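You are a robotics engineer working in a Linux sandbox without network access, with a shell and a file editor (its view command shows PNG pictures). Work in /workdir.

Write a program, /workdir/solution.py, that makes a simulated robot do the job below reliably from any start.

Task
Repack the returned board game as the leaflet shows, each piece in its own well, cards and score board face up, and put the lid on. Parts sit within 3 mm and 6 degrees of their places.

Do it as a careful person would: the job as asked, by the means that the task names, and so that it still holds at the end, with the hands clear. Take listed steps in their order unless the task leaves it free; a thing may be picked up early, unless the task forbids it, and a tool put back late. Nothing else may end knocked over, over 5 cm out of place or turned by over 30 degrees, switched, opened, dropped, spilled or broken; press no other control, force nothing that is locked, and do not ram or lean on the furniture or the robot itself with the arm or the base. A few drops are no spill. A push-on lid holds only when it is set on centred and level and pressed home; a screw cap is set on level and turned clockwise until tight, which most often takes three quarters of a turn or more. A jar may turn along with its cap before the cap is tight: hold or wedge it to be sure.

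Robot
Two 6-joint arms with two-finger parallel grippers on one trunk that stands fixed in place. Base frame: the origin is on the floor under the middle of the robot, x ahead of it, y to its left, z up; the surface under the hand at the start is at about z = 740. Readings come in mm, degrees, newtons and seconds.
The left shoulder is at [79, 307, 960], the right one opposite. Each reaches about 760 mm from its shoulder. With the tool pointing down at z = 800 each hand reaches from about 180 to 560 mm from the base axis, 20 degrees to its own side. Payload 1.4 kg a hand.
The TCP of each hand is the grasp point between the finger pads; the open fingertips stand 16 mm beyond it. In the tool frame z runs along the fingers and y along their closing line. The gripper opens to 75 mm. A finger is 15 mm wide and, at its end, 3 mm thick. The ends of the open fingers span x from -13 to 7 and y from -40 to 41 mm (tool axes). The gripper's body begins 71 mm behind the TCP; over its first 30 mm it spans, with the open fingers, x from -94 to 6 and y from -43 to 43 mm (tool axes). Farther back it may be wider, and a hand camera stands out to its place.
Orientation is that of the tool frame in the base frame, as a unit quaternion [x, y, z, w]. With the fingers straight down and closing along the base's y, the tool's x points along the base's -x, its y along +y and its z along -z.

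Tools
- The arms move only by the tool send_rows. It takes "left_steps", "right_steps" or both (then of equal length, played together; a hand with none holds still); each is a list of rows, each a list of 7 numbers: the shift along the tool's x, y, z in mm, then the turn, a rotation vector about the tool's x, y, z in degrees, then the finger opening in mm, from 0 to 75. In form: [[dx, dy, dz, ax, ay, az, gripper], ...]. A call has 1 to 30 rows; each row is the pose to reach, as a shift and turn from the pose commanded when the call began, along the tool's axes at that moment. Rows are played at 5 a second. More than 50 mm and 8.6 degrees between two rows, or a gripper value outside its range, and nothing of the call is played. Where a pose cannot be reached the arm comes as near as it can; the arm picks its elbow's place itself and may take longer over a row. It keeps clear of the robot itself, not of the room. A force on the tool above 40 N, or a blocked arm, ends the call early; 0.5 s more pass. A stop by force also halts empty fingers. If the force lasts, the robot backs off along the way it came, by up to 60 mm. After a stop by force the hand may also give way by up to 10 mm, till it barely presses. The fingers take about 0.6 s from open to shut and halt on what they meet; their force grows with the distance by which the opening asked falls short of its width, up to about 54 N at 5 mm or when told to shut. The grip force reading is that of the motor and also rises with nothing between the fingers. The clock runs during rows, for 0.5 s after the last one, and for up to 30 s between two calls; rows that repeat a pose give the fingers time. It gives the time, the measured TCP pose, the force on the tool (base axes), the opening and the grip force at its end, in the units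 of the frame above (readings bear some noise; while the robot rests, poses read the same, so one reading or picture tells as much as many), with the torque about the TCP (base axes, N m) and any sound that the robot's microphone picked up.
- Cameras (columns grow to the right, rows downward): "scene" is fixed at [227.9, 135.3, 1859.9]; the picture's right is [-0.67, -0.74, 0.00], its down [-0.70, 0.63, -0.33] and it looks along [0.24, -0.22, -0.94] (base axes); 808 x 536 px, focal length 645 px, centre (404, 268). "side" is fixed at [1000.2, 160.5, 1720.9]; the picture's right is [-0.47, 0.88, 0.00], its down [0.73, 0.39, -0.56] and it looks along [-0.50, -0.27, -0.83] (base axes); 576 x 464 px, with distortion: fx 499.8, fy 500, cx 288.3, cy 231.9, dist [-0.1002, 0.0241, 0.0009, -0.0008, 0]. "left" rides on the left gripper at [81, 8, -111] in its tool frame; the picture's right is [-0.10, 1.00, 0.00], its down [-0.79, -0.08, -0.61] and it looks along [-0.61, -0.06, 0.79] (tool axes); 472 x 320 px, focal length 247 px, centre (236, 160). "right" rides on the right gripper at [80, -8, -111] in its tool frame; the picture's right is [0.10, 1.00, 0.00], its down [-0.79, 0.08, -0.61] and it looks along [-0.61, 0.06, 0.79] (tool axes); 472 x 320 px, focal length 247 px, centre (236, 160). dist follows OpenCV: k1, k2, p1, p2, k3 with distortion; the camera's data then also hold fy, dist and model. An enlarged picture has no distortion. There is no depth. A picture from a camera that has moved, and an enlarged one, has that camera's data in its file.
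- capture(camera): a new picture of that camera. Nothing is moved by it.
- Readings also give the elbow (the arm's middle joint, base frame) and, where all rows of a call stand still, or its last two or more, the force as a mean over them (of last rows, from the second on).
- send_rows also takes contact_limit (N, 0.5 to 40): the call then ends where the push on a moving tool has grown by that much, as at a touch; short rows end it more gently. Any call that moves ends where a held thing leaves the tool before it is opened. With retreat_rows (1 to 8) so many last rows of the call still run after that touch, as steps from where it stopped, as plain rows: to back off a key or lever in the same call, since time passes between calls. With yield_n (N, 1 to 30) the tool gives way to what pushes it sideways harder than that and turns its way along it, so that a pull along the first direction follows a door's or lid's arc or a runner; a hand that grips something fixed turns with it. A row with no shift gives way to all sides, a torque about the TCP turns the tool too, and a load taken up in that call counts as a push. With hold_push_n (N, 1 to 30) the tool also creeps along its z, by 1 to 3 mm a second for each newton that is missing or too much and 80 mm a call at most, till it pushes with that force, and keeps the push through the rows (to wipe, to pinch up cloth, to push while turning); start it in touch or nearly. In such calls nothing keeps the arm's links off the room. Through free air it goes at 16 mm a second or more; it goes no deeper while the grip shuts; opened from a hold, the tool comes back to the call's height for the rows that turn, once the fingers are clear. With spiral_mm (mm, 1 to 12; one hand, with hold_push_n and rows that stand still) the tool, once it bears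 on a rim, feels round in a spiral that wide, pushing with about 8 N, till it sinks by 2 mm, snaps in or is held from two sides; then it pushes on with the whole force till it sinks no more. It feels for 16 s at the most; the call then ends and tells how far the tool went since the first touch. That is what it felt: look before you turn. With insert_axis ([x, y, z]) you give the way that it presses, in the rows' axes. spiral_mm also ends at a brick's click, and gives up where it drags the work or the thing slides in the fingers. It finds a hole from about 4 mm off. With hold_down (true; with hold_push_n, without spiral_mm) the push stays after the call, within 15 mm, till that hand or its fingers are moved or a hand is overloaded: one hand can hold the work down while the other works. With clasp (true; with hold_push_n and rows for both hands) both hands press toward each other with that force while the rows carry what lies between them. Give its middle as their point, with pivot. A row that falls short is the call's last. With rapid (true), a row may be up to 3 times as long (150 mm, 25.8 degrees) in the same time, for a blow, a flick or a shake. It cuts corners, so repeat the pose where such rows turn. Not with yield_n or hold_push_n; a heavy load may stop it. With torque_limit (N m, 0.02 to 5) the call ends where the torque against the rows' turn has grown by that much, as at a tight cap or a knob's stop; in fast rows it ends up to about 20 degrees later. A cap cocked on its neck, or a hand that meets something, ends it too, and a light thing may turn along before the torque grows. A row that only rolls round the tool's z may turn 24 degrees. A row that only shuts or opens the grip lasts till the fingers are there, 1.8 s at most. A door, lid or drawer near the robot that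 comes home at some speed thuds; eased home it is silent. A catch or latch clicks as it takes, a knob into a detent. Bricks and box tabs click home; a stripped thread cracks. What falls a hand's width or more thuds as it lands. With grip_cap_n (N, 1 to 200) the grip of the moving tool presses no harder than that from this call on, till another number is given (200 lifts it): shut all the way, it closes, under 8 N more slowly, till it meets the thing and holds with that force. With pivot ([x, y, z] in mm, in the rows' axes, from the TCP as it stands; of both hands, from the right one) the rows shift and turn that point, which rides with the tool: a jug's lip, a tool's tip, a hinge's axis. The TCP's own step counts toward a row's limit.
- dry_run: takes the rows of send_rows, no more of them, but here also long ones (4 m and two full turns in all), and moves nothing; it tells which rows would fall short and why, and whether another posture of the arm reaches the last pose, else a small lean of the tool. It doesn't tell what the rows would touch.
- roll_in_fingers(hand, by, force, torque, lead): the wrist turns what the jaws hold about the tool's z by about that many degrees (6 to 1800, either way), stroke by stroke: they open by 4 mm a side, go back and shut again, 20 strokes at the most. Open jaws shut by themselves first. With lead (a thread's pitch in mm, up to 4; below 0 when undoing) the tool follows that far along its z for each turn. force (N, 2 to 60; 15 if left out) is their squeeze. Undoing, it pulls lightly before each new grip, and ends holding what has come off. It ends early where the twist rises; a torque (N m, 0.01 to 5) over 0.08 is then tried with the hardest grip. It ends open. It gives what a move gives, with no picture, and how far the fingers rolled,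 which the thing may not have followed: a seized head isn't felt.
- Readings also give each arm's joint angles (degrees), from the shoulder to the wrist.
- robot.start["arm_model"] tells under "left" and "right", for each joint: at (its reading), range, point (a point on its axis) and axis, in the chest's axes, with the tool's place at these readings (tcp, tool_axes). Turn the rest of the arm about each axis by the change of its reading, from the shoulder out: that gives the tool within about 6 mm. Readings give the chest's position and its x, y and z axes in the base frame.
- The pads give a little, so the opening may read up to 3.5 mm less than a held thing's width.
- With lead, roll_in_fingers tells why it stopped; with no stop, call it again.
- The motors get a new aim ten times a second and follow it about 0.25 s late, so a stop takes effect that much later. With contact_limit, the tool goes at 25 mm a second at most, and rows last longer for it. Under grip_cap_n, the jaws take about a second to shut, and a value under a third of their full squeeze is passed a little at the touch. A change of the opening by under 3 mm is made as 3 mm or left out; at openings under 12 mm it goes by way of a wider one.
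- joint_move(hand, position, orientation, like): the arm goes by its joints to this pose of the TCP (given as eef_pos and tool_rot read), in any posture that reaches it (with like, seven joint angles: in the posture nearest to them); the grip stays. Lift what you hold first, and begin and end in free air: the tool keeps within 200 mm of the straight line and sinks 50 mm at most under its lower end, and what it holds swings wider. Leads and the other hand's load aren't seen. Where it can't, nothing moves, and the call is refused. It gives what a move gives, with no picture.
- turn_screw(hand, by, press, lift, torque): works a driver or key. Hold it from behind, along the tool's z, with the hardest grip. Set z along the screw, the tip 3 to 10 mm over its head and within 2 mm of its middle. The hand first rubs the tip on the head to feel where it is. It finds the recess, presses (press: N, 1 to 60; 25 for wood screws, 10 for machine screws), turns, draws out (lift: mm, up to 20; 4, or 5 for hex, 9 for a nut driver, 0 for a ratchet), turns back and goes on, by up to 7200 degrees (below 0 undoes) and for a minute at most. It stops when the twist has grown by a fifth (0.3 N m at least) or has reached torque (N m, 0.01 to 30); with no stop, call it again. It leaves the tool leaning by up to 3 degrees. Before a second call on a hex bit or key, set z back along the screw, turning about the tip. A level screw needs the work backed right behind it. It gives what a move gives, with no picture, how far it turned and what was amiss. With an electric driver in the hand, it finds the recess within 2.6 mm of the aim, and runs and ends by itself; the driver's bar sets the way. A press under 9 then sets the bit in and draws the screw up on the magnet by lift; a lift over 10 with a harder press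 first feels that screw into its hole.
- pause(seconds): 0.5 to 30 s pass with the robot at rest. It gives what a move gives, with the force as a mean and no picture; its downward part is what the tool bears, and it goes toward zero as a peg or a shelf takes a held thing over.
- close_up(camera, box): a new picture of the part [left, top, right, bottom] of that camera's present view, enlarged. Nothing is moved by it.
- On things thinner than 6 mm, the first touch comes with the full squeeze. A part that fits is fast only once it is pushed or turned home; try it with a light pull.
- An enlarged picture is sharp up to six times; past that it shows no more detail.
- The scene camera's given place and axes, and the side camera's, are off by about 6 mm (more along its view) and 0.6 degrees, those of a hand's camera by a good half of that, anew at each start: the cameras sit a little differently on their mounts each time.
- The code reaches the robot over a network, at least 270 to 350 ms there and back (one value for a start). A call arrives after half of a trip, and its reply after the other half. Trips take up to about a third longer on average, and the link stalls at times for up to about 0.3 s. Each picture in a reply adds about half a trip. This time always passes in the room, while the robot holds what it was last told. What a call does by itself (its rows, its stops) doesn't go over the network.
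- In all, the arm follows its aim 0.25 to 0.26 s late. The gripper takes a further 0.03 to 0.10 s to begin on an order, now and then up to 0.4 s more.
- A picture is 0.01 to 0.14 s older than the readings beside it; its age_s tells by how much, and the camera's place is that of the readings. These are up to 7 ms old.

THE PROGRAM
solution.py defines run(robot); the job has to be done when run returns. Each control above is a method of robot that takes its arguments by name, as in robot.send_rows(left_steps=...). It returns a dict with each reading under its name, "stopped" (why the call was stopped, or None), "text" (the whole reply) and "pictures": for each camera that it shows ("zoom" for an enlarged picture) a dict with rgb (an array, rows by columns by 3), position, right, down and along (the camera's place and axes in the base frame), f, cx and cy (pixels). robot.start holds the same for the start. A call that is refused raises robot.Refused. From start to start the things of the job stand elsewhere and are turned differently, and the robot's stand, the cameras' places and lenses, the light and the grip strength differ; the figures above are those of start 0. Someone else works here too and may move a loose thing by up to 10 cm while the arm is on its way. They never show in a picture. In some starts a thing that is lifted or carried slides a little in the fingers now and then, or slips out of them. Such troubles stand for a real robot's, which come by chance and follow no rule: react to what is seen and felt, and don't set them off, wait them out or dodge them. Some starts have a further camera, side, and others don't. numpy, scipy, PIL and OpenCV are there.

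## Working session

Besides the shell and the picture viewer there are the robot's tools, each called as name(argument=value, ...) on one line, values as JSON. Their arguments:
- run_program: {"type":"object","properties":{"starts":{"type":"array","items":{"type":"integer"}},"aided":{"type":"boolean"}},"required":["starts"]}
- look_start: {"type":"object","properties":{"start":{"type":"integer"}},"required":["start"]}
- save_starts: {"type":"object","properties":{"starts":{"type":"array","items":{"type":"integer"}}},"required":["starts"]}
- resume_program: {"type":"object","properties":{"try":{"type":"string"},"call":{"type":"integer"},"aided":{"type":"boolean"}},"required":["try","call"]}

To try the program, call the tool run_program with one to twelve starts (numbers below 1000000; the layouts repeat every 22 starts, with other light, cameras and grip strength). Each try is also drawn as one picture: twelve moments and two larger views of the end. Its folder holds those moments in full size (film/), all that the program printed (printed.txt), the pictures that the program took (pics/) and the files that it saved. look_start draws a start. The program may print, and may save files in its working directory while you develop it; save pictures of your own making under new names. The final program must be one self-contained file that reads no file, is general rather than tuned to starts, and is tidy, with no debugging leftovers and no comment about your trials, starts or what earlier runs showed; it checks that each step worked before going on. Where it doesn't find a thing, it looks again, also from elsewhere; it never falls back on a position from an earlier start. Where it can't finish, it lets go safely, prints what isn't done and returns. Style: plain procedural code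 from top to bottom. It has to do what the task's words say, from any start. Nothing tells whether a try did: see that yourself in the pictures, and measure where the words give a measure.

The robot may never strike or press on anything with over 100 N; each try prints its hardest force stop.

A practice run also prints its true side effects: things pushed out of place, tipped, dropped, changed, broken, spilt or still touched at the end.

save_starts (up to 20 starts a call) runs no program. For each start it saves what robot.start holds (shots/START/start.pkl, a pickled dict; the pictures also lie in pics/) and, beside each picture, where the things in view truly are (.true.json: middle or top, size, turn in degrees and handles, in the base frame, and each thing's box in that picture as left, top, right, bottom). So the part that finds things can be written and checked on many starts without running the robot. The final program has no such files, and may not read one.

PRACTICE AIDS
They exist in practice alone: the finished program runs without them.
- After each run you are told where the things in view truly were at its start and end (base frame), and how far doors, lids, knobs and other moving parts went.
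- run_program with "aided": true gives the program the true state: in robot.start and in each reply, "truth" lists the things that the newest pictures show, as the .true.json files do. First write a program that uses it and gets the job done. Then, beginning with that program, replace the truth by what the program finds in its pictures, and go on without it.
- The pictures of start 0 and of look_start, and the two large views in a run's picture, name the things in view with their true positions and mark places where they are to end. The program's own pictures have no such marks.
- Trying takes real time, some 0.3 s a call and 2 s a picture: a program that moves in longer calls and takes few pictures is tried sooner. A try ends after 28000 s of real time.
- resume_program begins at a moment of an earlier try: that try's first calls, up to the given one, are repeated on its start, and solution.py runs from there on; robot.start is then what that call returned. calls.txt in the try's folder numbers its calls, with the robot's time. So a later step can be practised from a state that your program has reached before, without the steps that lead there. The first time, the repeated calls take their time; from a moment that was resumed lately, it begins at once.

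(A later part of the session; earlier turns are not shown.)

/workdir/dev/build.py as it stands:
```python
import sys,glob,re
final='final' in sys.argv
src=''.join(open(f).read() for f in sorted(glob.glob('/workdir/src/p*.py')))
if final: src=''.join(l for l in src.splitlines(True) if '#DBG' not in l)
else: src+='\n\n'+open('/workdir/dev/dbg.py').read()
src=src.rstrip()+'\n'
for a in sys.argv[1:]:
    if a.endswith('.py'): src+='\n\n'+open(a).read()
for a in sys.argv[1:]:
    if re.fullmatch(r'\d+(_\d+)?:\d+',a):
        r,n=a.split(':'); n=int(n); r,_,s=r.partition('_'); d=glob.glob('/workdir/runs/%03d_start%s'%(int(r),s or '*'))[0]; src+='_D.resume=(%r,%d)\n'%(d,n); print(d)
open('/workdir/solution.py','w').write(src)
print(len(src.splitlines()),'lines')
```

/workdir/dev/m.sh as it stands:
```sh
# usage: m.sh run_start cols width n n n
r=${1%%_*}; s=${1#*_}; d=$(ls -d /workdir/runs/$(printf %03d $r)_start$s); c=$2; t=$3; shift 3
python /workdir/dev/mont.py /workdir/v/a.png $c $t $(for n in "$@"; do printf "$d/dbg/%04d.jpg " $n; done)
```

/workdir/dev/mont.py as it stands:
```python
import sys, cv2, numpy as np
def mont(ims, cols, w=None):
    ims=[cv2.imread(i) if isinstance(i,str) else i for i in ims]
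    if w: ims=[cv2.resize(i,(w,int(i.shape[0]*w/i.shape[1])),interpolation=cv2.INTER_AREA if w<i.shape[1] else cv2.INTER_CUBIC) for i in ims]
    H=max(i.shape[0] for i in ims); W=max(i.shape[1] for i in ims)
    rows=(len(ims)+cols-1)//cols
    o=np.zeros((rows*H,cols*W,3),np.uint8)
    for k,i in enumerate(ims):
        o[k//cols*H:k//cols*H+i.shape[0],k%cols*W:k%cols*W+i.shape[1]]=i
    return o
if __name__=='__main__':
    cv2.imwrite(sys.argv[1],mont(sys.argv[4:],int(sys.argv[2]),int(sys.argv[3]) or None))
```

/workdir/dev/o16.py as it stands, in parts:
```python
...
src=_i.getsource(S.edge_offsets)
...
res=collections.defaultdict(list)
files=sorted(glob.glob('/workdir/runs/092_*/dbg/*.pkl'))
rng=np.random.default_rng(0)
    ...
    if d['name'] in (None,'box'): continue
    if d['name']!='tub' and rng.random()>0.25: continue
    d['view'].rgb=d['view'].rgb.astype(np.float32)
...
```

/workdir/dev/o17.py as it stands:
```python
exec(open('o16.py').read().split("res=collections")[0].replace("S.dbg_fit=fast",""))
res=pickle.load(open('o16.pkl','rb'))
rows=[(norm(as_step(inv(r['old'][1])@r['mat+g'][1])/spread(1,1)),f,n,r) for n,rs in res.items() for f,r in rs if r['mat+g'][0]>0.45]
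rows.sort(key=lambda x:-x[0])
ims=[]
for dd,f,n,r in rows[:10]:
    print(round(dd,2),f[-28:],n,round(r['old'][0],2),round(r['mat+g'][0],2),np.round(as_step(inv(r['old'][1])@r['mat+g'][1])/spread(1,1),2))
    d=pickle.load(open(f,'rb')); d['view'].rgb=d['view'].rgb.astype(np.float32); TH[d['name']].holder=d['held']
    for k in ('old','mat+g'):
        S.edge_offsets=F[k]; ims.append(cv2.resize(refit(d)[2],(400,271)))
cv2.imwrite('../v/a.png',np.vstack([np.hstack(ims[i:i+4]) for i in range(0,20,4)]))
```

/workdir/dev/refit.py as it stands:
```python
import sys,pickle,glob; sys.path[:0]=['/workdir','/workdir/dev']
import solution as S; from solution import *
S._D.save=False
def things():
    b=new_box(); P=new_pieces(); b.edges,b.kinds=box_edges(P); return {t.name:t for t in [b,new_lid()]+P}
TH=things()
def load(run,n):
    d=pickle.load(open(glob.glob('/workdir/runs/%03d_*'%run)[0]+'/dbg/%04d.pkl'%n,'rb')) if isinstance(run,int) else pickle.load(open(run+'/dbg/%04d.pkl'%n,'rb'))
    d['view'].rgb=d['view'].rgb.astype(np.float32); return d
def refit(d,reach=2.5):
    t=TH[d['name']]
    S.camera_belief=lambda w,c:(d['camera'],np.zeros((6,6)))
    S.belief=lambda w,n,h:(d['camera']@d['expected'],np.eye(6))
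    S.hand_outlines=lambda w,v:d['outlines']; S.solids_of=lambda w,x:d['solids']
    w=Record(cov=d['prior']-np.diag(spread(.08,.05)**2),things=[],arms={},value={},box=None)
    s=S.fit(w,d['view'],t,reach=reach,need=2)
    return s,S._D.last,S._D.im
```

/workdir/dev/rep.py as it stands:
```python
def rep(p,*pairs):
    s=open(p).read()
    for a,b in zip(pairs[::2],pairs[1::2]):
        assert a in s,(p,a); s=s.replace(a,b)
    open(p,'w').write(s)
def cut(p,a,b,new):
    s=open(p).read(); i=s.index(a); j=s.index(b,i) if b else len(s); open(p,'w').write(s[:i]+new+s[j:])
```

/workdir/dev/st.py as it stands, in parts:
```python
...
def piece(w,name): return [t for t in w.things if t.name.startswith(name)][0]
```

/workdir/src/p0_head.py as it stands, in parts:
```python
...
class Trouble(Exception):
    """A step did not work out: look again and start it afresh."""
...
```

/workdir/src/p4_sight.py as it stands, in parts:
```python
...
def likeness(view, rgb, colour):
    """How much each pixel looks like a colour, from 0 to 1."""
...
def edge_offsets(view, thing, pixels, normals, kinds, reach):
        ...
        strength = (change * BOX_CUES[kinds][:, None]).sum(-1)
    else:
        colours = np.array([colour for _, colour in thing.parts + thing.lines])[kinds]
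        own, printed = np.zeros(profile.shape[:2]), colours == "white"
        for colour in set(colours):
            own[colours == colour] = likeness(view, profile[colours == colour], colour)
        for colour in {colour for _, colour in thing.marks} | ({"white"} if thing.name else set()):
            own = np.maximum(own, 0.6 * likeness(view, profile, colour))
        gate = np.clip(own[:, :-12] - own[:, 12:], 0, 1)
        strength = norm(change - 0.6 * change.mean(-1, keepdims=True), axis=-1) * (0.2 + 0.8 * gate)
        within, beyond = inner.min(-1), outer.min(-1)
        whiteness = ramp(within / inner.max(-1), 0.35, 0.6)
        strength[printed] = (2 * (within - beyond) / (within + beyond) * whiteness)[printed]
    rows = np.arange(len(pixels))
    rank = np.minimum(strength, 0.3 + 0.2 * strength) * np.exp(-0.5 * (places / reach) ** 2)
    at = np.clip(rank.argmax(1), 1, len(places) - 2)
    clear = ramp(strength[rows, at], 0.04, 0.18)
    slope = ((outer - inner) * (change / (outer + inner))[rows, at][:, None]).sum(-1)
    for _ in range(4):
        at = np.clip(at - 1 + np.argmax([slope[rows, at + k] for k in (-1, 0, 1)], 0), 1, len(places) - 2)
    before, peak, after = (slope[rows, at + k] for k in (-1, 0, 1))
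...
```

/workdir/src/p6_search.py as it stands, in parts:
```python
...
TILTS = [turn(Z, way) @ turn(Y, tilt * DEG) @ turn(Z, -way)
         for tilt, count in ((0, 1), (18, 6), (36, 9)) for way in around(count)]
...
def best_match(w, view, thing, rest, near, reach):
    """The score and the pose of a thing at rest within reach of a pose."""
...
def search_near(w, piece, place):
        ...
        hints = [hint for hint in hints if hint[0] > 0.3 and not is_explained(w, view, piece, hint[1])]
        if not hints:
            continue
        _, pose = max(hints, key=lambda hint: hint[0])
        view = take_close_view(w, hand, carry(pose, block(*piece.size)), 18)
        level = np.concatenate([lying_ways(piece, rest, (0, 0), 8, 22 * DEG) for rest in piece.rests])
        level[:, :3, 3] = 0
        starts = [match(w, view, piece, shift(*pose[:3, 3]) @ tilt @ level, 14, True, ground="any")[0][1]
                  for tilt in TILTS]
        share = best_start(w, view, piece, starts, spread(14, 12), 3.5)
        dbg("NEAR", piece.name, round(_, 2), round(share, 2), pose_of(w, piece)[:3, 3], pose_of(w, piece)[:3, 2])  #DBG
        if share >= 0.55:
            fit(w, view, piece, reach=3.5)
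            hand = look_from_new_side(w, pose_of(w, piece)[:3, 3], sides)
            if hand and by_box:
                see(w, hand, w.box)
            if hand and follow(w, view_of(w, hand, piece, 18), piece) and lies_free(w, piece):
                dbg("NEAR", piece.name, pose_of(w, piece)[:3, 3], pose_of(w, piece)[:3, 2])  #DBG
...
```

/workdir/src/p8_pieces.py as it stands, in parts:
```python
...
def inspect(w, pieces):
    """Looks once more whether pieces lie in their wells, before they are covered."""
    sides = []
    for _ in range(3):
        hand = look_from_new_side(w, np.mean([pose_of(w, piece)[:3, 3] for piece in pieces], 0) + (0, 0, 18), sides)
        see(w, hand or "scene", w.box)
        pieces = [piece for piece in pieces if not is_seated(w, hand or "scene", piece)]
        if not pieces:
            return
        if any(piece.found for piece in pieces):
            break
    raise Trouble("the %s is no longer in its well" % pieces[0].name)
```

View /workdir/v/a.png

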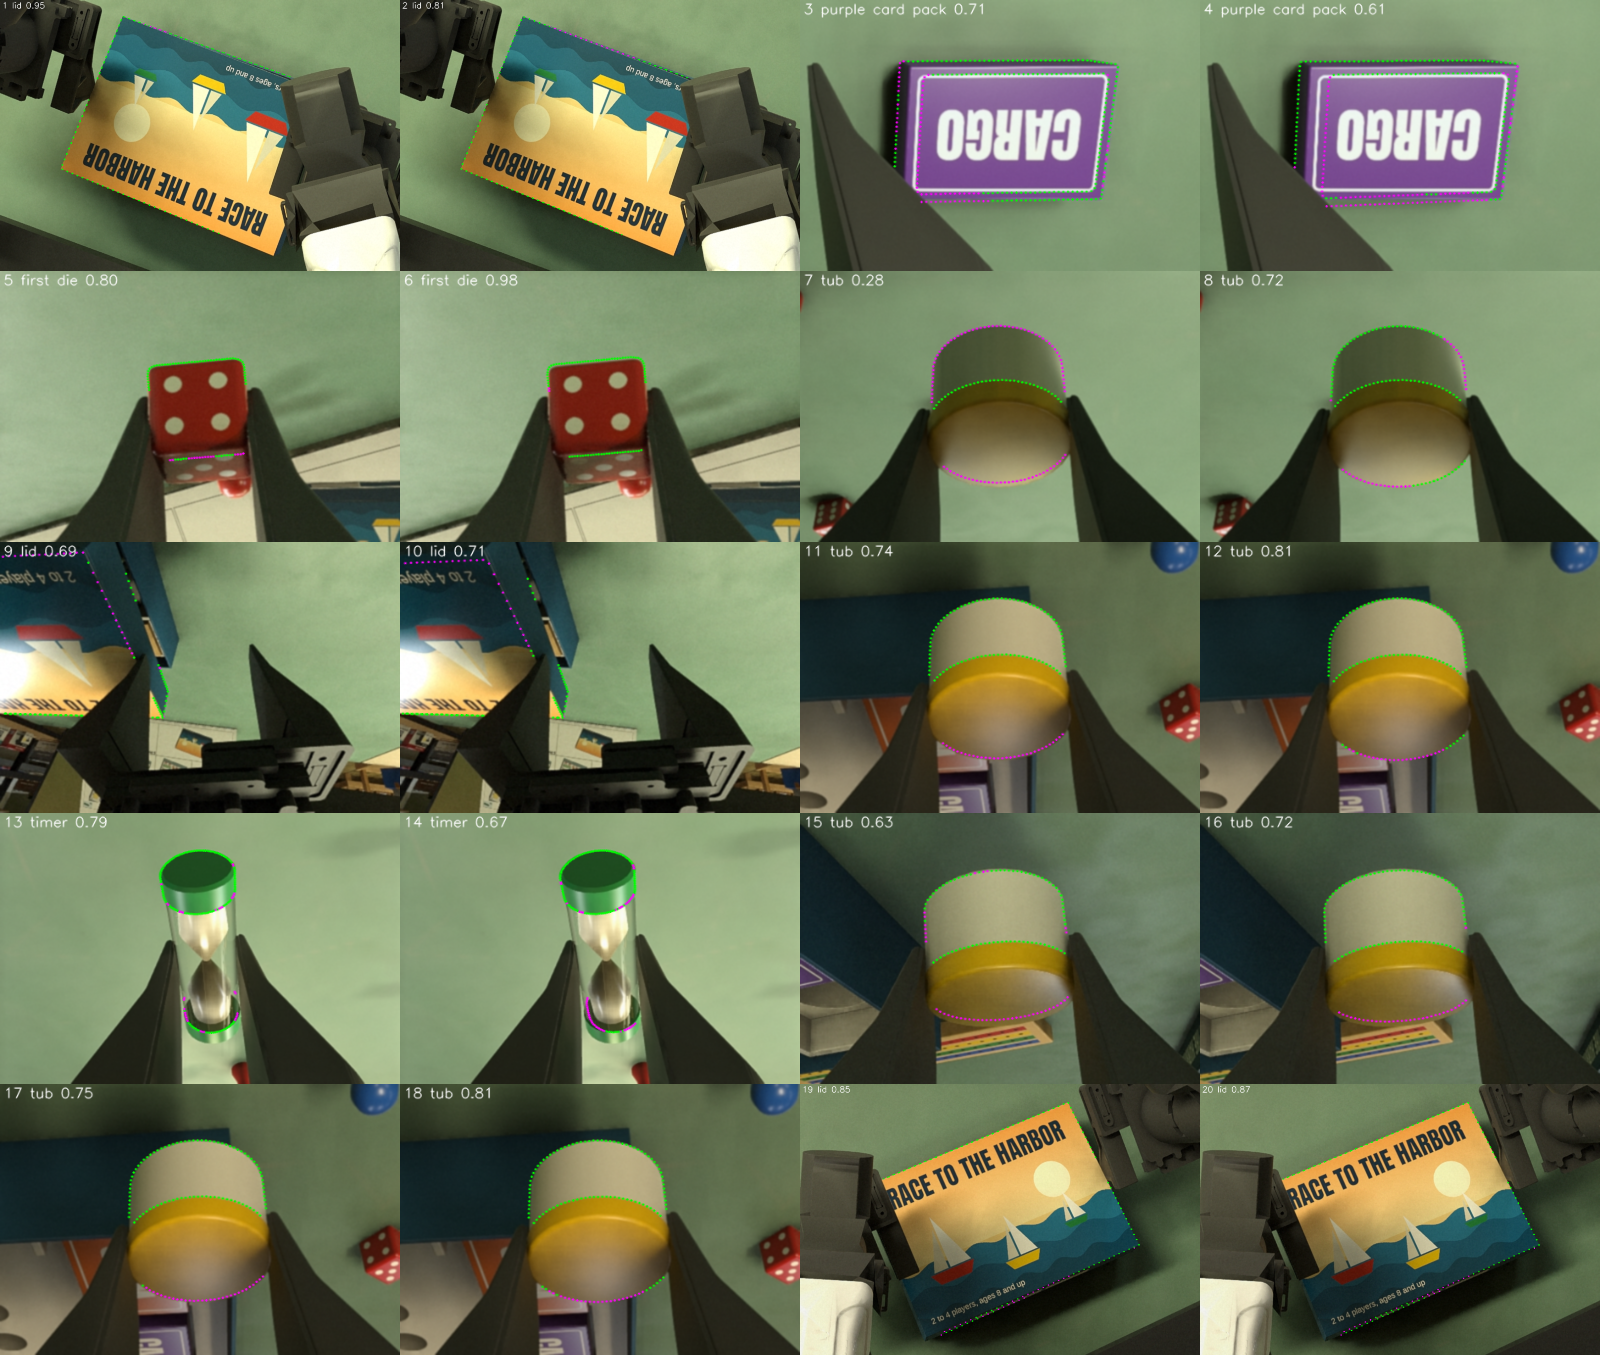

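```bash
cd /workdir/dev; python - <<'E'
s=open('o16.py').read()
a=s.index(" 'mat':"); b=s.index("F={}")
s=s[:a]+""" 'g4':src.replace(old,old+"        gate = np.maximum(gate, 0.4 * likeness(view, profile, 'mat')[:, 12:])\\n"),
 'g6':src.replace(old,old+"        gate = np.maximum(gate, 0.6 * likeness(view, profile, 'mat')[:, 12:])\\n")}
"""+s[b:]
s=s.replace("if d['name']!='tub' and rng.random()>0.25: continue","if d['name']!='tub': continue").replace("runs/092_*/","runs/0[89][02]_*/")
open('o18.py','w').write(s)
s=open('o17.py').read().replace('o16.py','o18.py').replace('mat+g','g4')
open('o17.py','w').write(s)
E
time python o18.py; python o17.py; cd ..; grep -n "purple" runs/092_start201/log.txt | head -20 | cut -c1-150
```

```text
tub 231
   old    share p5 0.49 p25 0.75 med 0.87 | false med 0.04 p95 0.83 | d mm p50 0.00 p95 0.00 deg p95 0.00
   g4     share p5 0.67 p25 0.83 med 0.92 | false med 0.04 p95 0.79 | d mm p50 0.03 p95 0.30 deg p95 0.10
   g6     share p5 0.73 p25 0.85 med 0.93 | false med 0.04 p95 0.75 | d mm p50 0.03 p95 0.30 deg p95 0.13
tub held 193
   old    share p5 0.48 p25 0.69 med 0.78 | false med 0.03 p95 0.18 | d mm p50 0.00 p95 0.00 deg p95 0.00
   g4     share p5 0.61 p25 0.74 med 0.81 | false med 0.04 p95 0.21 | d mm p50 0.01 p95 0.33 deg p95 0.31
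   g6     share p5 0.62 p25 0.75 med 0.82 | false med 0.04 p95 0.21 | d mm p50 0.01 p95 0.52 deg p95 0.44
3.54 ns/080_start196/dbg/0116.pkl tub held 0.67 0.47 [-3.46  0.14 -0.46 -0.06  0.54  0.01]
3.34 ns/092_start201/dbg/0112.pkl tub held 0.28 0.63 [-2.04  0.31  2.27  0.23 -1.3  -0.  ]
2.45 ns/080_start189/dbg/0086.pkl tub held 0.48 0.53 [-2.27  0.44  0.54  0.45  0.39 -0.06]
2.26 ns/080_start194/dbg/0092.pkl tub held 0.43 0.6 [-1.38  0.4   1.53 -0.55 -0.66 -0.  ]
1.51 ns/092_start205/dbg/0108.pkl tub held 0.74 0.8 [ 0.03  1.05  1.03 -0.31  0.09  0.  ]
1.34 ns/092_start201/dbg/0125.pkl tub 0.23 0.55 [ 0.16  0.32 -0.43 -0.25  1.19  0.07]
1.27 ns/080_start194/dbg/0093.pkl tub held 0.43 0.6 [-0.75  0.19  0.87 -0.39 -0.32 -0.  ]
1.17 ns/092_start201/dbg/0124.pkl tub 0.22 0.56 [-0.35  0.02  0.16 -0.76  0.8   0.08]
1.0 ns/092_start207/dbg/0084.pkl tub held 0.63 0.72 [-0.6   0.17  0.48 -0.19 -0.59  0.  ]
0.86 ns/092_start205/dbg/0109.pkl tub held 0.75 0.8 [ 0.02  0.57  0.61 -0.19  0.03  0.  ]
34:search scene purple card pack [514. 444. 749.] -> purple card pack [('purple card pack', [0.47])]
35:  settle purple card pack 0.47 True 0.38 104 [504.92 446.27 749.  ]
84:search scene purple card pack [496. 450. 749.] -> purple card pack [('purple card pack', [0.47])]
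85:  settle purple card pack 0.47 True 0.43 118 [498.27 450.   749.  ]
87:NEAR purple card pack 0.78 0.93 [575.98 439.35 771.42] [0.31 0.   0.95] t=131/113
88:  fit 42 left purple card pack f733 n278 share 0.93 step [  6.56   1.67 -19.57] [  0.1  -17.91   0.6 ] chi 2.1 
90:  fit 43 left purple card pack f743 n208 share 0.99 step [ 0.75 -2.41 -0.09] [-0.28 -0.19 -0.19] chi 1.4 
91:NEAR purple card pack [582.08 441.14 752.34] [-0.  0.  1.] t=139/116
97:    purple card pack (array([582.08, 441.14, 752.34]), np.float64(15.0), np.float64(1.0)) 
201:PACK purple card pack 1.0 left 20.0 t=300/207
203:  again purple card pack [0.81, 0.81] [0.99, 0.99, 0.99]
204:  fit 79 left purple card pack f517 n266 share 0.99 step [ 1.32 -3.27  0.1 ] [ 0.03 -0.18 -0.29] chi 1.6 
206:  fit 80 left purple card pack f615 n234 share 0.97 step [-0.35  1.1  -0.46] [ 0.21 -0.14  0.21] chi 2.0 
208:  fit 81 left purple card pack f601 n224 share 0.93 step [-0.15  1.53  0.16] [ 0.16 -0.1   0.2 ] chi 1.7 
211:  fit 82 left purple card pack f524 n182 share 0.90 step [0.38 0.09 0.73] [ 0.21 -0.21  0.63] chi 0.9 
213:  fit 83 left purple card pack f524 n182 share 0.90 step [0.4  0.1  0.72] [ 0.23 -0.21  0.63] chi 1.1 
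215:  fit 84 left purple card pack f523 n182 share 0.99 step [-0.02  0.06  0.1 ] [-0.11  0.15 -0.09] chi 0.3 
217:  fit 85 left purple card pack f523 n182 share 0.99 step [-0.02  0.03  0.08] [-0.11  0.1  -0.06] chi 0.5 
222:  fit 88 left purple card pack f442 n182 share 0.96 step [0.02 0.09 0.07] [ 0.   -0.11  0.01] chi 0.5 
226:  fit 90 left purple card pack f442 n146 share 0.95 step [ 0.01 -0.02 -0.  ] [ 0.01 -0.03  0.01] chi 0.1 
real	0m59.264s
user	0m52.956s
sys	0m2.692s
```

View /workdir/v/a.png

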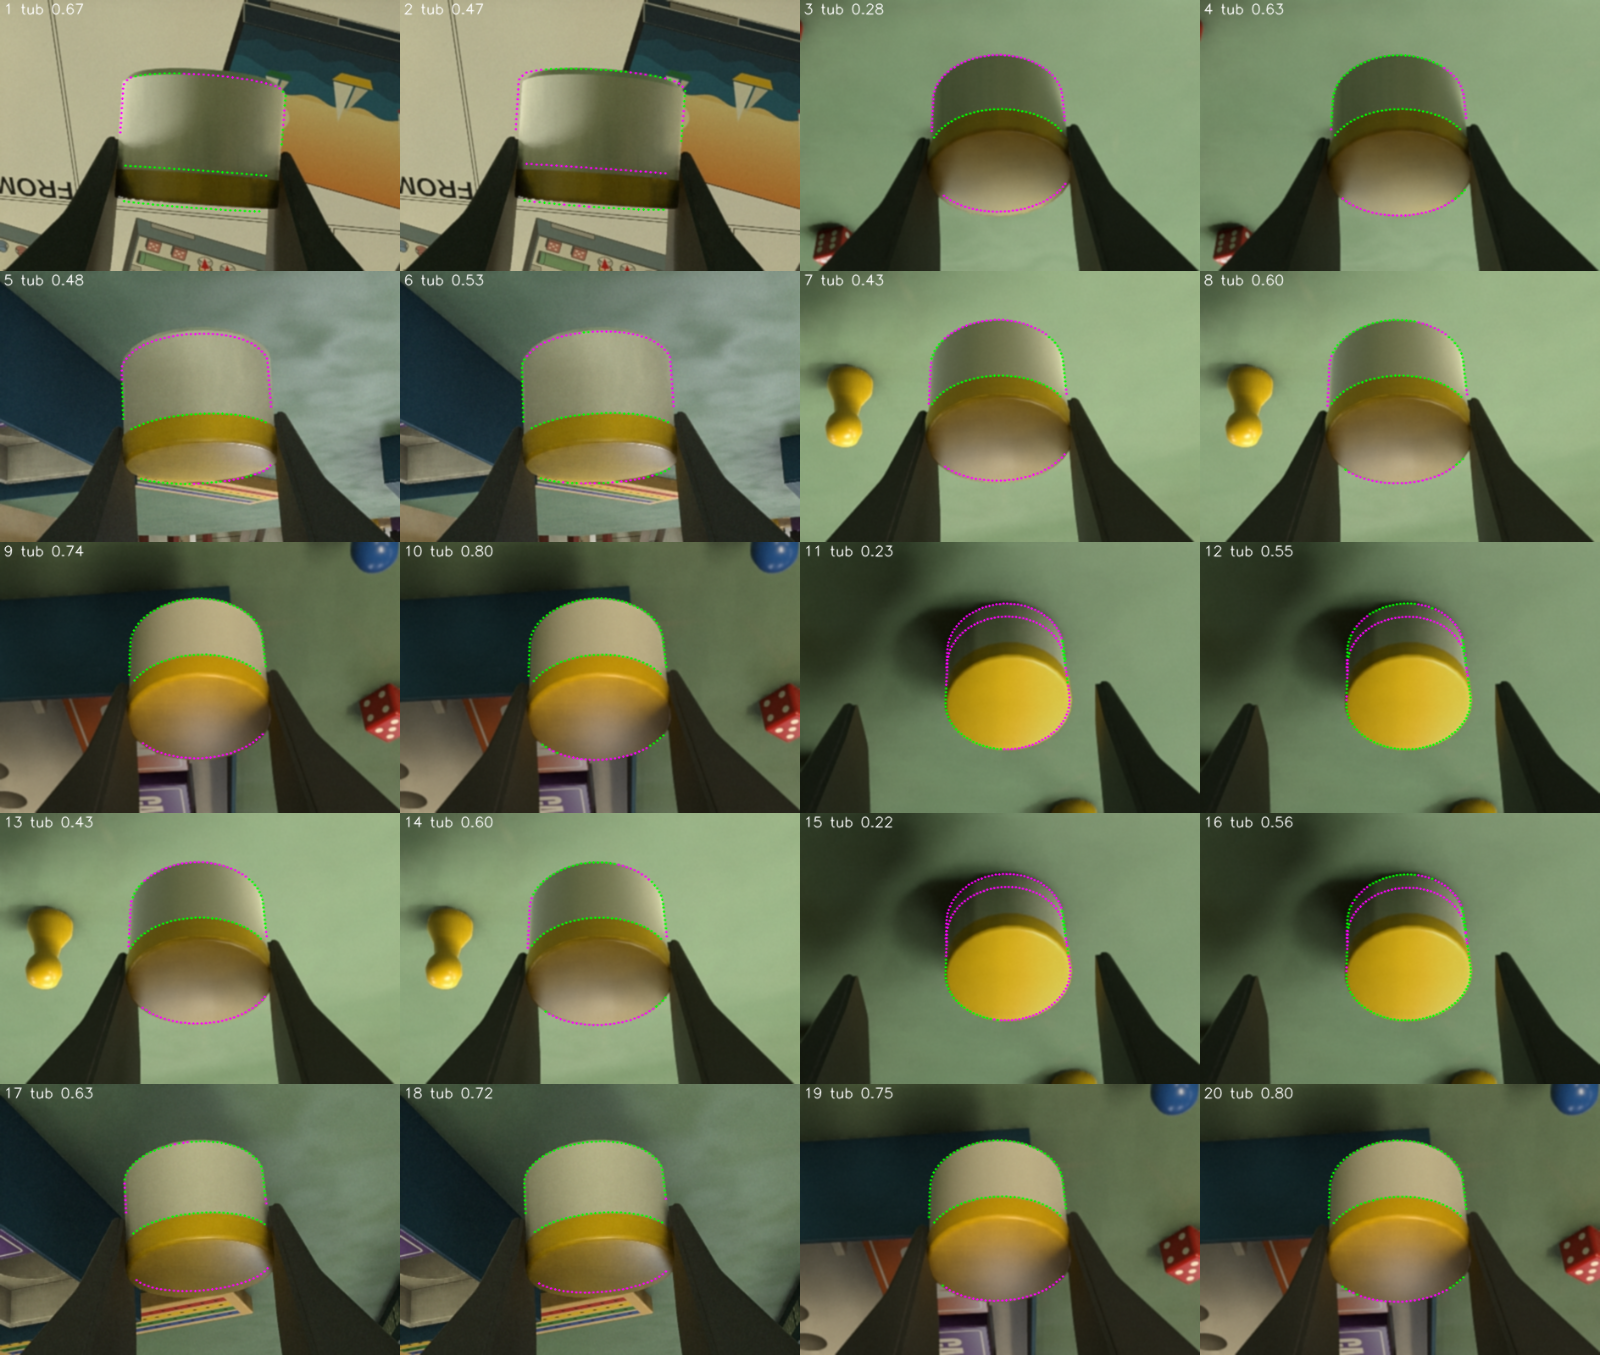

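```bash
cd /workdir; cat > dev/e.py <<'E'
from rep import *
rep('src/p4_sight.py',"""        gate = np.clip(own[:, :-12] - own[:, 12:], 0, 1)
""","""        gate = np.clip(own[:, :-12] - own[:, 12:], 0, 1)
        if thing.name == "tub":
            # It mirrors what is around it, so any step to the mat counts.
            gate = np.maximum(gate, 0.5 * likeness(view, profile[:, 12:], "mat"))
""")
rep('src/p6_search.py',"""                  for tilt in TILTS]
        share =""","""                  for tilt in TILTS] + [best_match(w, view, piece, rest, pose, 45)[1] for rest in piece.rests]
        share =""")
E
python dev/e.py; grep -n "def best_match" -A8 src/p6_search.py; grep -n "^INSERT_TOP\|INSERT_TOP.*=" src/p0_head.py src/p2_things.py | head -3; sed -n 196,235p runs/092_start211/log.txt | grep -v "creep\|^    \|^left off\|^right off\|^leaflet" | cut -c1-170; echo; sed -n 655,720p runs/092_start211/log.txt | grep -v "creep\|^    \|^left off\|^right off\|^leaflet" | cut -c1-170
```

```text
26:def best_match(w, view, thing, rest, near, reach):
27-    """The score and the pose of a thing at rest within reach of a pose."""
28-    if thing.size.max() > 100:
29-        poses = shift(*near[:3, 3]) @ turn(Z, np.arange(-8, 9, 2) * DEG) @ shift(*-near[:3, 3]) @ near
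30-    else:
31-        poses = lying_ways(thing, rest, near[:3, 3], 6)
32-    return match(w, view, thing, poses, reach)[0]
33-
34-
src/p2_things.py:4:INSERT_TOP, FENCE_TOP, WELL_GAP = 22.0, 45.0, 1.2
  look [-2.12 -0.28  0.67] [ 0.23  0.31 -5.63] [-1.3  1.7  1.7]
  fit 78 left box f247 n301 share 0.87 step [-0.29 -0.    0.3 ] [-0.22  0.12  0.12] chi 1.8 
  fit 79 left box f702 n99 share 0.99 step [-0.1   0.22  0.51] [ 0.02  0.03 -0.07] chi 2.2 
  fit 80 left purple card pack f702 n221 share 0.95 step [ 0.2  -0.91 -0.2 ] [ 0.33 -0.42  0.64] chi 0.9 
SEAT purple card pack True 0.95 [ 0.9   0.22 -0.2 ]  t=283/201
== state 151
PACK tub inf None None t=283/202
STAGE tub 7.1 left [450.   0. 753.] t=283/203
  again tub [0.85, 0.69] [0.76, 0.76, 0.76]
  fit 81 left tub f646 n178 share 0.76 step [-0.69 -4.14 -0.43] [ 0.33  0.73 -0.06] chi 3.4 
TROUBLE the tub cannot be gripped as planned t=290/207
== state 159
PACK tub inf None None t=299/212
STAGE tub inf None None t=299/212
DRAG tub left 50 [765.93 262.74] [676.06 267.48] 0 [-10.93   1.45  26.76] -74 56.0 t=299/214
  again tub [0.94, 0.85] [0.89, 0.89, 0.89]
  fit 82 left tub f677 n186 share 0.89 step [-0.44  2.26  0.77] [0.35 0.04 0.03] chi 1.9 
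  fit 83 left tub f874 n167 share 0.93 step [-0.13 -0.16 -0.07] [ 0.29  0.12 -0.04] chi 1.6 
  again tub [0.57, 0.45] [0.75, 0.75, 0.75]
  fit 84 scene tub f3963 n170 share 0.75 step [ 2.38 -0.54 -0.68] [-0.11  0.12  0.  ] chi 0.7 
DRAGGED True [678.45 267.05] 0 t=331/226

SEAT orange card pack False 0.8 [-1.76 -1.01  4.3 ] PERCH t=920/499
  fit 271 left box f768 n60 share 0.83 step [ 0.21 -0.45  0.46] [ 0.05 -0.1  -0.21] chi 3.3 
  fit 272 left purple card pack f768 n151 share 0.99 step [-0.49 -0.19 -0.19] [ 0.48  0.03 -0.02] chi 0.7 
SEAT purple card pack True 0.99 [ 0.2  -0.48 -0.18]  t=920/499
  fit 273 left box f884 n59 share 0.97 step [-0.22  0.07  0.01] [ 0.06  0.21 -0.01] chi 1.8 
  fit 274 left tub f884 n119 share 0.97 step [-0.54 -0.23 -0.34] [ 1.4   0.63 -0.01] chi 1.7 
SEAT tub True 0.97 [ 0.23 -0.53 -0.31]  t=920/500
  fit 275 left box f854 n81 share 0.93 step [-0.15  0.56  0.3 ] [0.01 0.12 0.02] chi 2.4 
  fit 276 left timer f854 n76 share 0.82 step [ 0.81 -0.14 -0.53] [ 1.43 -0.04  0.13] chi 1.7 
SEAT timer True 0.82 [ 0.11  0.8  -0.51]  t=920/500
  fit 277 left box f1194 n52 share 1.00 step [-0.01 -0.19  0.11] [-0.09  0.01 -0.09] chi 1.4 
  fit 278 left first die f1194 n192 share 0.99 step [-0.4   0.31  0.16] [ 0.14 -0.61  0.73] chi 0.9 
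SEAT first die True 0.99 [-0.29 -0.4   0.16]  t=920/501
  fit 279 left box f1156 n57 share 0.95 step [-0.16 -0.06 -0.14] [0.04 0.05 0.  ] chi 1.0 
  fit 280 left second die f1156 n209 share 1.00 step [-0.61 -0.16  0.2 ] [ 0.73 -0.29 -0.27] chi 1.0 
SEAT second die True 1.0 [ 0.17 -0.6   0.19]  t=920/502
  fit 281 left box f1267 n30 share 0.73 step [-0.06  0.64  0.33] [ 0.13  0.04 -0.02] chi 2.9 
  fit 282 left green pawn f1267 n66 share 0.77 step [-0.76  1.67  0.49] [-0.68 -0.53  0.01] chi 2.0 
SEAT green pawn True 0.77 [-1.62 -0.79  0.5 ]  t=920/502
  fit 283 left box f1313 n26 share 1.00 step [ 0.06 -0.05  0.27] [ 0.05 -0.01 -0.03] chi 1.3 
  fit 284 left red pawn f1313 n52 share 0.85 step [ 1.22  0.35 -0.06] [ 0.16  0.05 -0.02] chi 1.2 
SEAT red pawn True 0.85 [-0.37  1.2  -0.05]  t=920/503
  fit 285 left box f1367 n25 share 1.00 step [-0.07 -0.18  0.2 ] [-0.01 -0.   -0.03] chi 0.9 
  fit 286 left blue pawn f1367 n41 share 0.90 step [-0.63  0.93  0.08] [ 0.07 -0.38  0.01] chi 1.1 
SEAT blue pawn True 0.9 [-0.9  -0.65  0.1 ]  t=920/503
  fit 287 left box f1347 n36 share 1.00 step [-0.11  0.01 -0.05] [0.   0.02 0.04] chi 0.7 
SEAT yellow pawn False 0.0 [0. 0. 0.]  t=920/504
TROUBLE the orange card pack is no longer in its well t=920/504
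search scene yellow pawn [ 704.  -640.   747.6] -> yellow pawn [('yellow pawn', [0.2, 0.26])]
search scene yellow pawn [ 382.  -640.   747.6] -> yellow pawn [('yellow pawn', [0.37, 0.5])]
  settle yellow pawn 0.5 True 0.31 23 [ 379.   -639.25  747.6 ]
search scene yellow pawn [ 402.  -640.   747.6] -> yellow pawn [('yellow pawn', [0.37, 0.5])]
  settle yellow pawn 0.5 True 0.3 23 [ 380.25 -640.75  747.6 ]
search scene yellow pawn [ 696. -636.  756.] -> yellow pawn [('yellow pawn', [0.18, 0.25])]
search scene yellow pawn [ 686.  -638.   747.6] -> yellow pawn [('yellow pawn', [0.19, 0.26])]
search scene yellow pawn [ 486. -634.  756.] -> yellow pawn [('yellow pawn', [0.26, 0.34])]
search scene yellow pawn [ 558. -632.  756.] -> yellow pawn [('yellow pawn', [0.25, 0.34])]
NEAR yellow pawn 0.48 0.15 [ 441.75 -642.    768.89] [0.84 0.2  0.5 ] t=945/525
NEAR yellow pawn 0.51 0.32 [ 395.01 -656.12  780.41] [-0.16 -0.99  0.01] t=955/530
NEAR yellow pawn 0.46 0.23 [ 429.53 -657.1   771.12] [-0.82 -0.55 -0.13] t=963/535
search left yellow pawn [ 306.  -180.   747.6] -> yellow pawn [('yellow pawn', [0.08, 0.13])]
search left yellow pawn [ 288.  -190.   747.6] -> yellow pawn [('yellow pawn', [0.07, 0.09])]
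search left yellow pawn [ 282. -168.  756.] -> yellow pawn [('yellow pawn', [0.06, 0.08])]
search left yellow pawn [ 308. -156.  756.] -> yellow pawn [('yellow pawn', [0.07, 0.06])]
search right yellow pawn [ 492.  -640.   747.6] -> yellow pawn [('yellow pawn', [0.2, 0.31])]
search right yellow pawn [ 484. -628.  756.] -> yellow pawn [('yellow pawn', [0.23, 0.35])]
search right yellow pawn [ 510.  -638.   747.6] -> yellow pawn [('yellow pawn', [0.25, 0.37])]
search right yellow pawn [ 686.  -638.   747.6] -> yellow pawn [('yellow pawn', [0.2, 0.3])]
search right yellow pawn [ 664.  -638.   747.6] -> yellow pawn [('yellow pawn', [0.21, 0.31])]
search right yellow pawn [ 502. -626.  756.] -> yellow pawn [('yellow pawn', [0.29, 0.43])]
  settle yellow pawn 0.43 True 0.18 16 [ 490.75 -644.    747.6 ]
search right yellow pawn [ 694. -212.  756.] -> yellow pawn [('yellow pawn', [0.06, 0.06])]
search right yellow pawn [ 736. -180.  756.] -> yellow pawn [('yellow pawn', [0.07, 0.09])]
search right yellow pawn [ 214.  -640.   747.6] -> yellow pawn [('yellow pawn', [0.27, 0.4])]
search right yellow pawn [ 232.  -642.   747.6] -> yellow pawn [('yellow pawn', [0.27, 0.37])]
search right yellow pawn [ 196. -130.  756.] -> yellow pawn [('yellow pawn', [0.0, 0.0])]
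search right yellow pawn [198. -96. 756.] -> yellow pawn [('yellow pawn', [0.0, 0.0])]
search right yellow pawn [200.  -72.  747.6] -> yellow pawn [('yellow pawn', [0.0, 0.0])]
```

```bash
cd /workdir; grep -n "SEAT\|TROUBLE\|PACK\|STAGE\|NEAR\|slip\|SLID" runs/092_start211/log.txt | cut -c1-140 | sed -n 1,80p; sh dev/m.sh 92_211 4 400 268 269 270 287 
```

```text
101:SEAT purple card pack False 0.0 [ 0. -0.  0.]  t=138/117
102:NEAR purple card pack 0.65 0.99 [495.59 115.94 771.53] [0. 0. 1.] t=138/124
107:NEAR purple card pack [493.92 113.16 749.64] [0.01 0.   1.  ] t=150/127
136:PACK orange card pack 0.1 left 0.0 t=197/159
167:SEAT orange card pack True 0.9 [-0.29  0.07  0.4 ]  t=241/182
169:PACK purple card pack 0.0 left 0.0 t=241/182
201:SEAT purple card pack True 0.95 [ 0.9   0.22 -0.2 ]  t=283/201
203:PACK tub inf None None t=283/202
204:STAGE tub 7.1 left [450.   0. 753.] t=283/203
208:TROUBLE the tub cannot be gripped as planned t=290/207
226:PACK tub inf None None t=299/212
227:STAGE tub inf None None t=299/212
237:PACK tub inf None None t=331/226
238:STAGE tub 3.4 left [450.   0. 753.] t=331/227
259:PACK tub 0.3 right 10.0 t=370/245
295:SEAT tub True 0.76 [-0.41 -0.73  0.53]  t=428/273
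297:PACK timer inf None None t=428/274
298:STAGE timer 1.6 left [410. 400. 751.] t=428/279
320:PACK timer 0.3 left 10.0 t=477/297
353:SEAT timer True 0.93 [ 1.45 -0.51  0.05]  t=516/317
355:PACK first die inf None None t=516/317
356:STAGE first die 1.7 right [ 410. -200.  749.] t=516/317
372:SLID [-0.05 -0.11  7.66  0.17 28.84 -0.24] t=549/331
384:PACK first die 0.2 right 10.0 t=569/341
416:SEAT first die True 0.96 [ 0.24 -0.27  0.13]  t=606/361
418:PACK second die inf None None t=606/361
419:STAGE second die 3.7 right [ 450. -160.  749.] t=606/361
436:SLID [-3.53  0.06 -0.59  0.35  7.32 -0.82] t=632/372
449:PACK second die 0.6 right 10.0 t=651/381
484:SEAT second die True 0.94 [-0.11 -0.25  0.01]  t=694/400
486:PACK green pawn inf None None t=694/400
487:STAGE green pawn 1.2 left [410. 400. 756.] t=694/400
508:PACK green pawn 0.2 left 10.0 t=736/415
542:SEAT green pawn True 0.9 [-0.26 -0.72 -0.08]  t=779/435
544:PACK red pawn 0.0 left 0.0 t=779/435
581:SEAT red pawn True 0.85 [1.5  1.41 0.35]  t=831/460
583:PACK blue pawn 0.0 left 0.0 t=831/460
615:SEAT blue pawn True 0.88 [ 0.58 -0.1   0.07]  t=873/477
617:PACK yellow pawn 0.0 left 0.0 t=873/477
649:SEAT yellow pawn True 0.83 [ 0.8  -0.05  0.15]  t=912/496
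655:SEAT orange card pack False 0.8 [-1.76 -1.01  4.3 ] PERCH t=920/499
658:SEAT purple card pack True 0.99 [ 0.2  -0.48 -0.18]  t=920/499
661:SEAT tub True 0.97 [ 0.23 -0.53 -0.31]  t=920/500
664:SEAT timer True 0.82 [ 0.11  0.8  -0.51]  t=920/500
667:SEAT first die True 0.99 [-0.29 -0.4   0.16]  t=920/501
670:SEAT second die True 1.0 [ 0.17 -0.6   0.19]  t=920/502
673:SEAT green pawn True 0.77 [-1.62 -0.79  0.5 ]  t=920/502
676:SEAT red pawn True 0.85 [-0.37  1.2  -0.05]  t=920/503
679:SEAT blue pawn True 0.9 [-0.9  -0.65  0.1 ]  t=920/503
681:SEAT yellow pawn False 0.0 [0. 0. 0.]  t=920/504
682:TROUBLE the orange card pack is no longer in its well t=920/504
693:NEAR yellow pawn 0.48 0.15 [ 441.75 -642.    768.89] [0.84 0.2  0.5 ] t=945/525
695:NEAR yellow pawn 0.51 0.32 [ 395.01 -656.12  780.41] [-0.16 -0.99  0.01] t=955/530
697:NEAR yellow pawn 0.46 0.23 [ 429.53 -657.1   771.12] [-0.82 -0.55 -0.13] t=963/535
735:SEAT yellow pawn True 0.91 [ 0.05 -0.56  0.  ]  t=1056/579
753:PACK orange card pack 0.1 left 0.0 t=1056/579
785:SEAT orange card pack True 0.99 [ 1.05  1.02 -0.02]  t=1096/598
791:SEAT orange card pack True 0.77 [0.41 1.21 0.16]  t=1104/600
794:SEAT purple card pack True 0.96 [ 0.8  -0.56  0.13]  t=1104/601
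797:SEAT tub True 0.98 [ 0.29 -0.48 -0.27]  t=1104/601
800:SEAT timer True 0.84 [ 0.35  0.63 -0.75]  t=1104/602
803:SEAT first die True 0.99 [-0.25 -0.43  0.04]  t=1104/603
806:SEAT second die True 1.0 [ 0.18 -0.61  0.09]  t=1104/603
809:SEAT green pawn True 0.8 [-1.54 -0.9   0.4 ]  t=1104/604
812:SEAT red pawn True 0.84 [-0.42  1.13 -0.07]  t=1104/604
815:SEAT blue pawn True 0.88 [-0.89 -1.03 -0.04]  t=1104/605
817:SEAT yellow pawn False 0.0 [0. 0. 0.]  t=1104/605
822:SEAT yellow pawn True 0.96 [ 1.16 -1.2   0.44]  t=1118/608
823:PACK score board 0.4 right 0.0 t=1118/608
861:SEAT score board True 0.97 [-0.72  1.15  1.58]  t=1176/632
```

View /workdir/v/a.png

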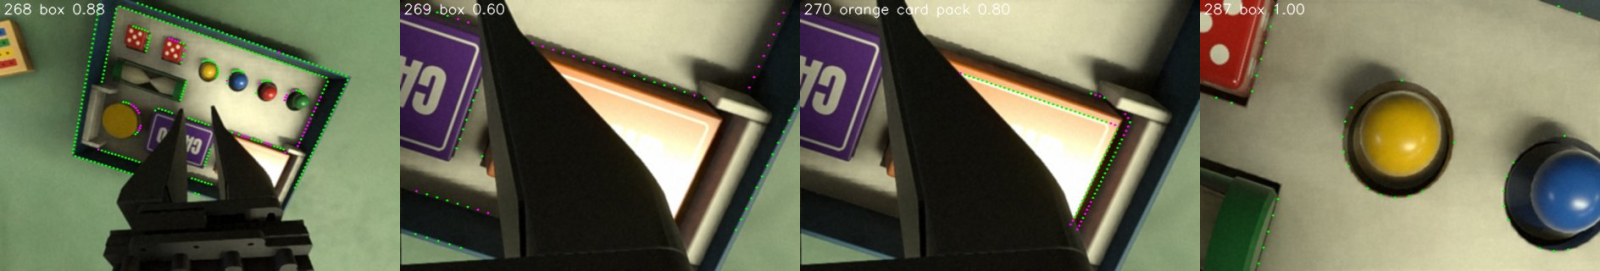

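```bash
cd /workdir; cat > dev/e.py <<'E'
from rep import *
rep('src/p8_pieces.py',"""        if any(piece.found for piece in pieces):
            break
    raise Trouble("the %s is no longer""","""    raise Trouble("the %s is no longer""")
E
python dev/e.py; python dev/build.py; rm -rf runs/0[0-7]*/dbg runs/0[0-7]*/state; df -h . | tail -1
```

```text
2755 lines
/dev/vda        252G   31G   51G  38% /
```

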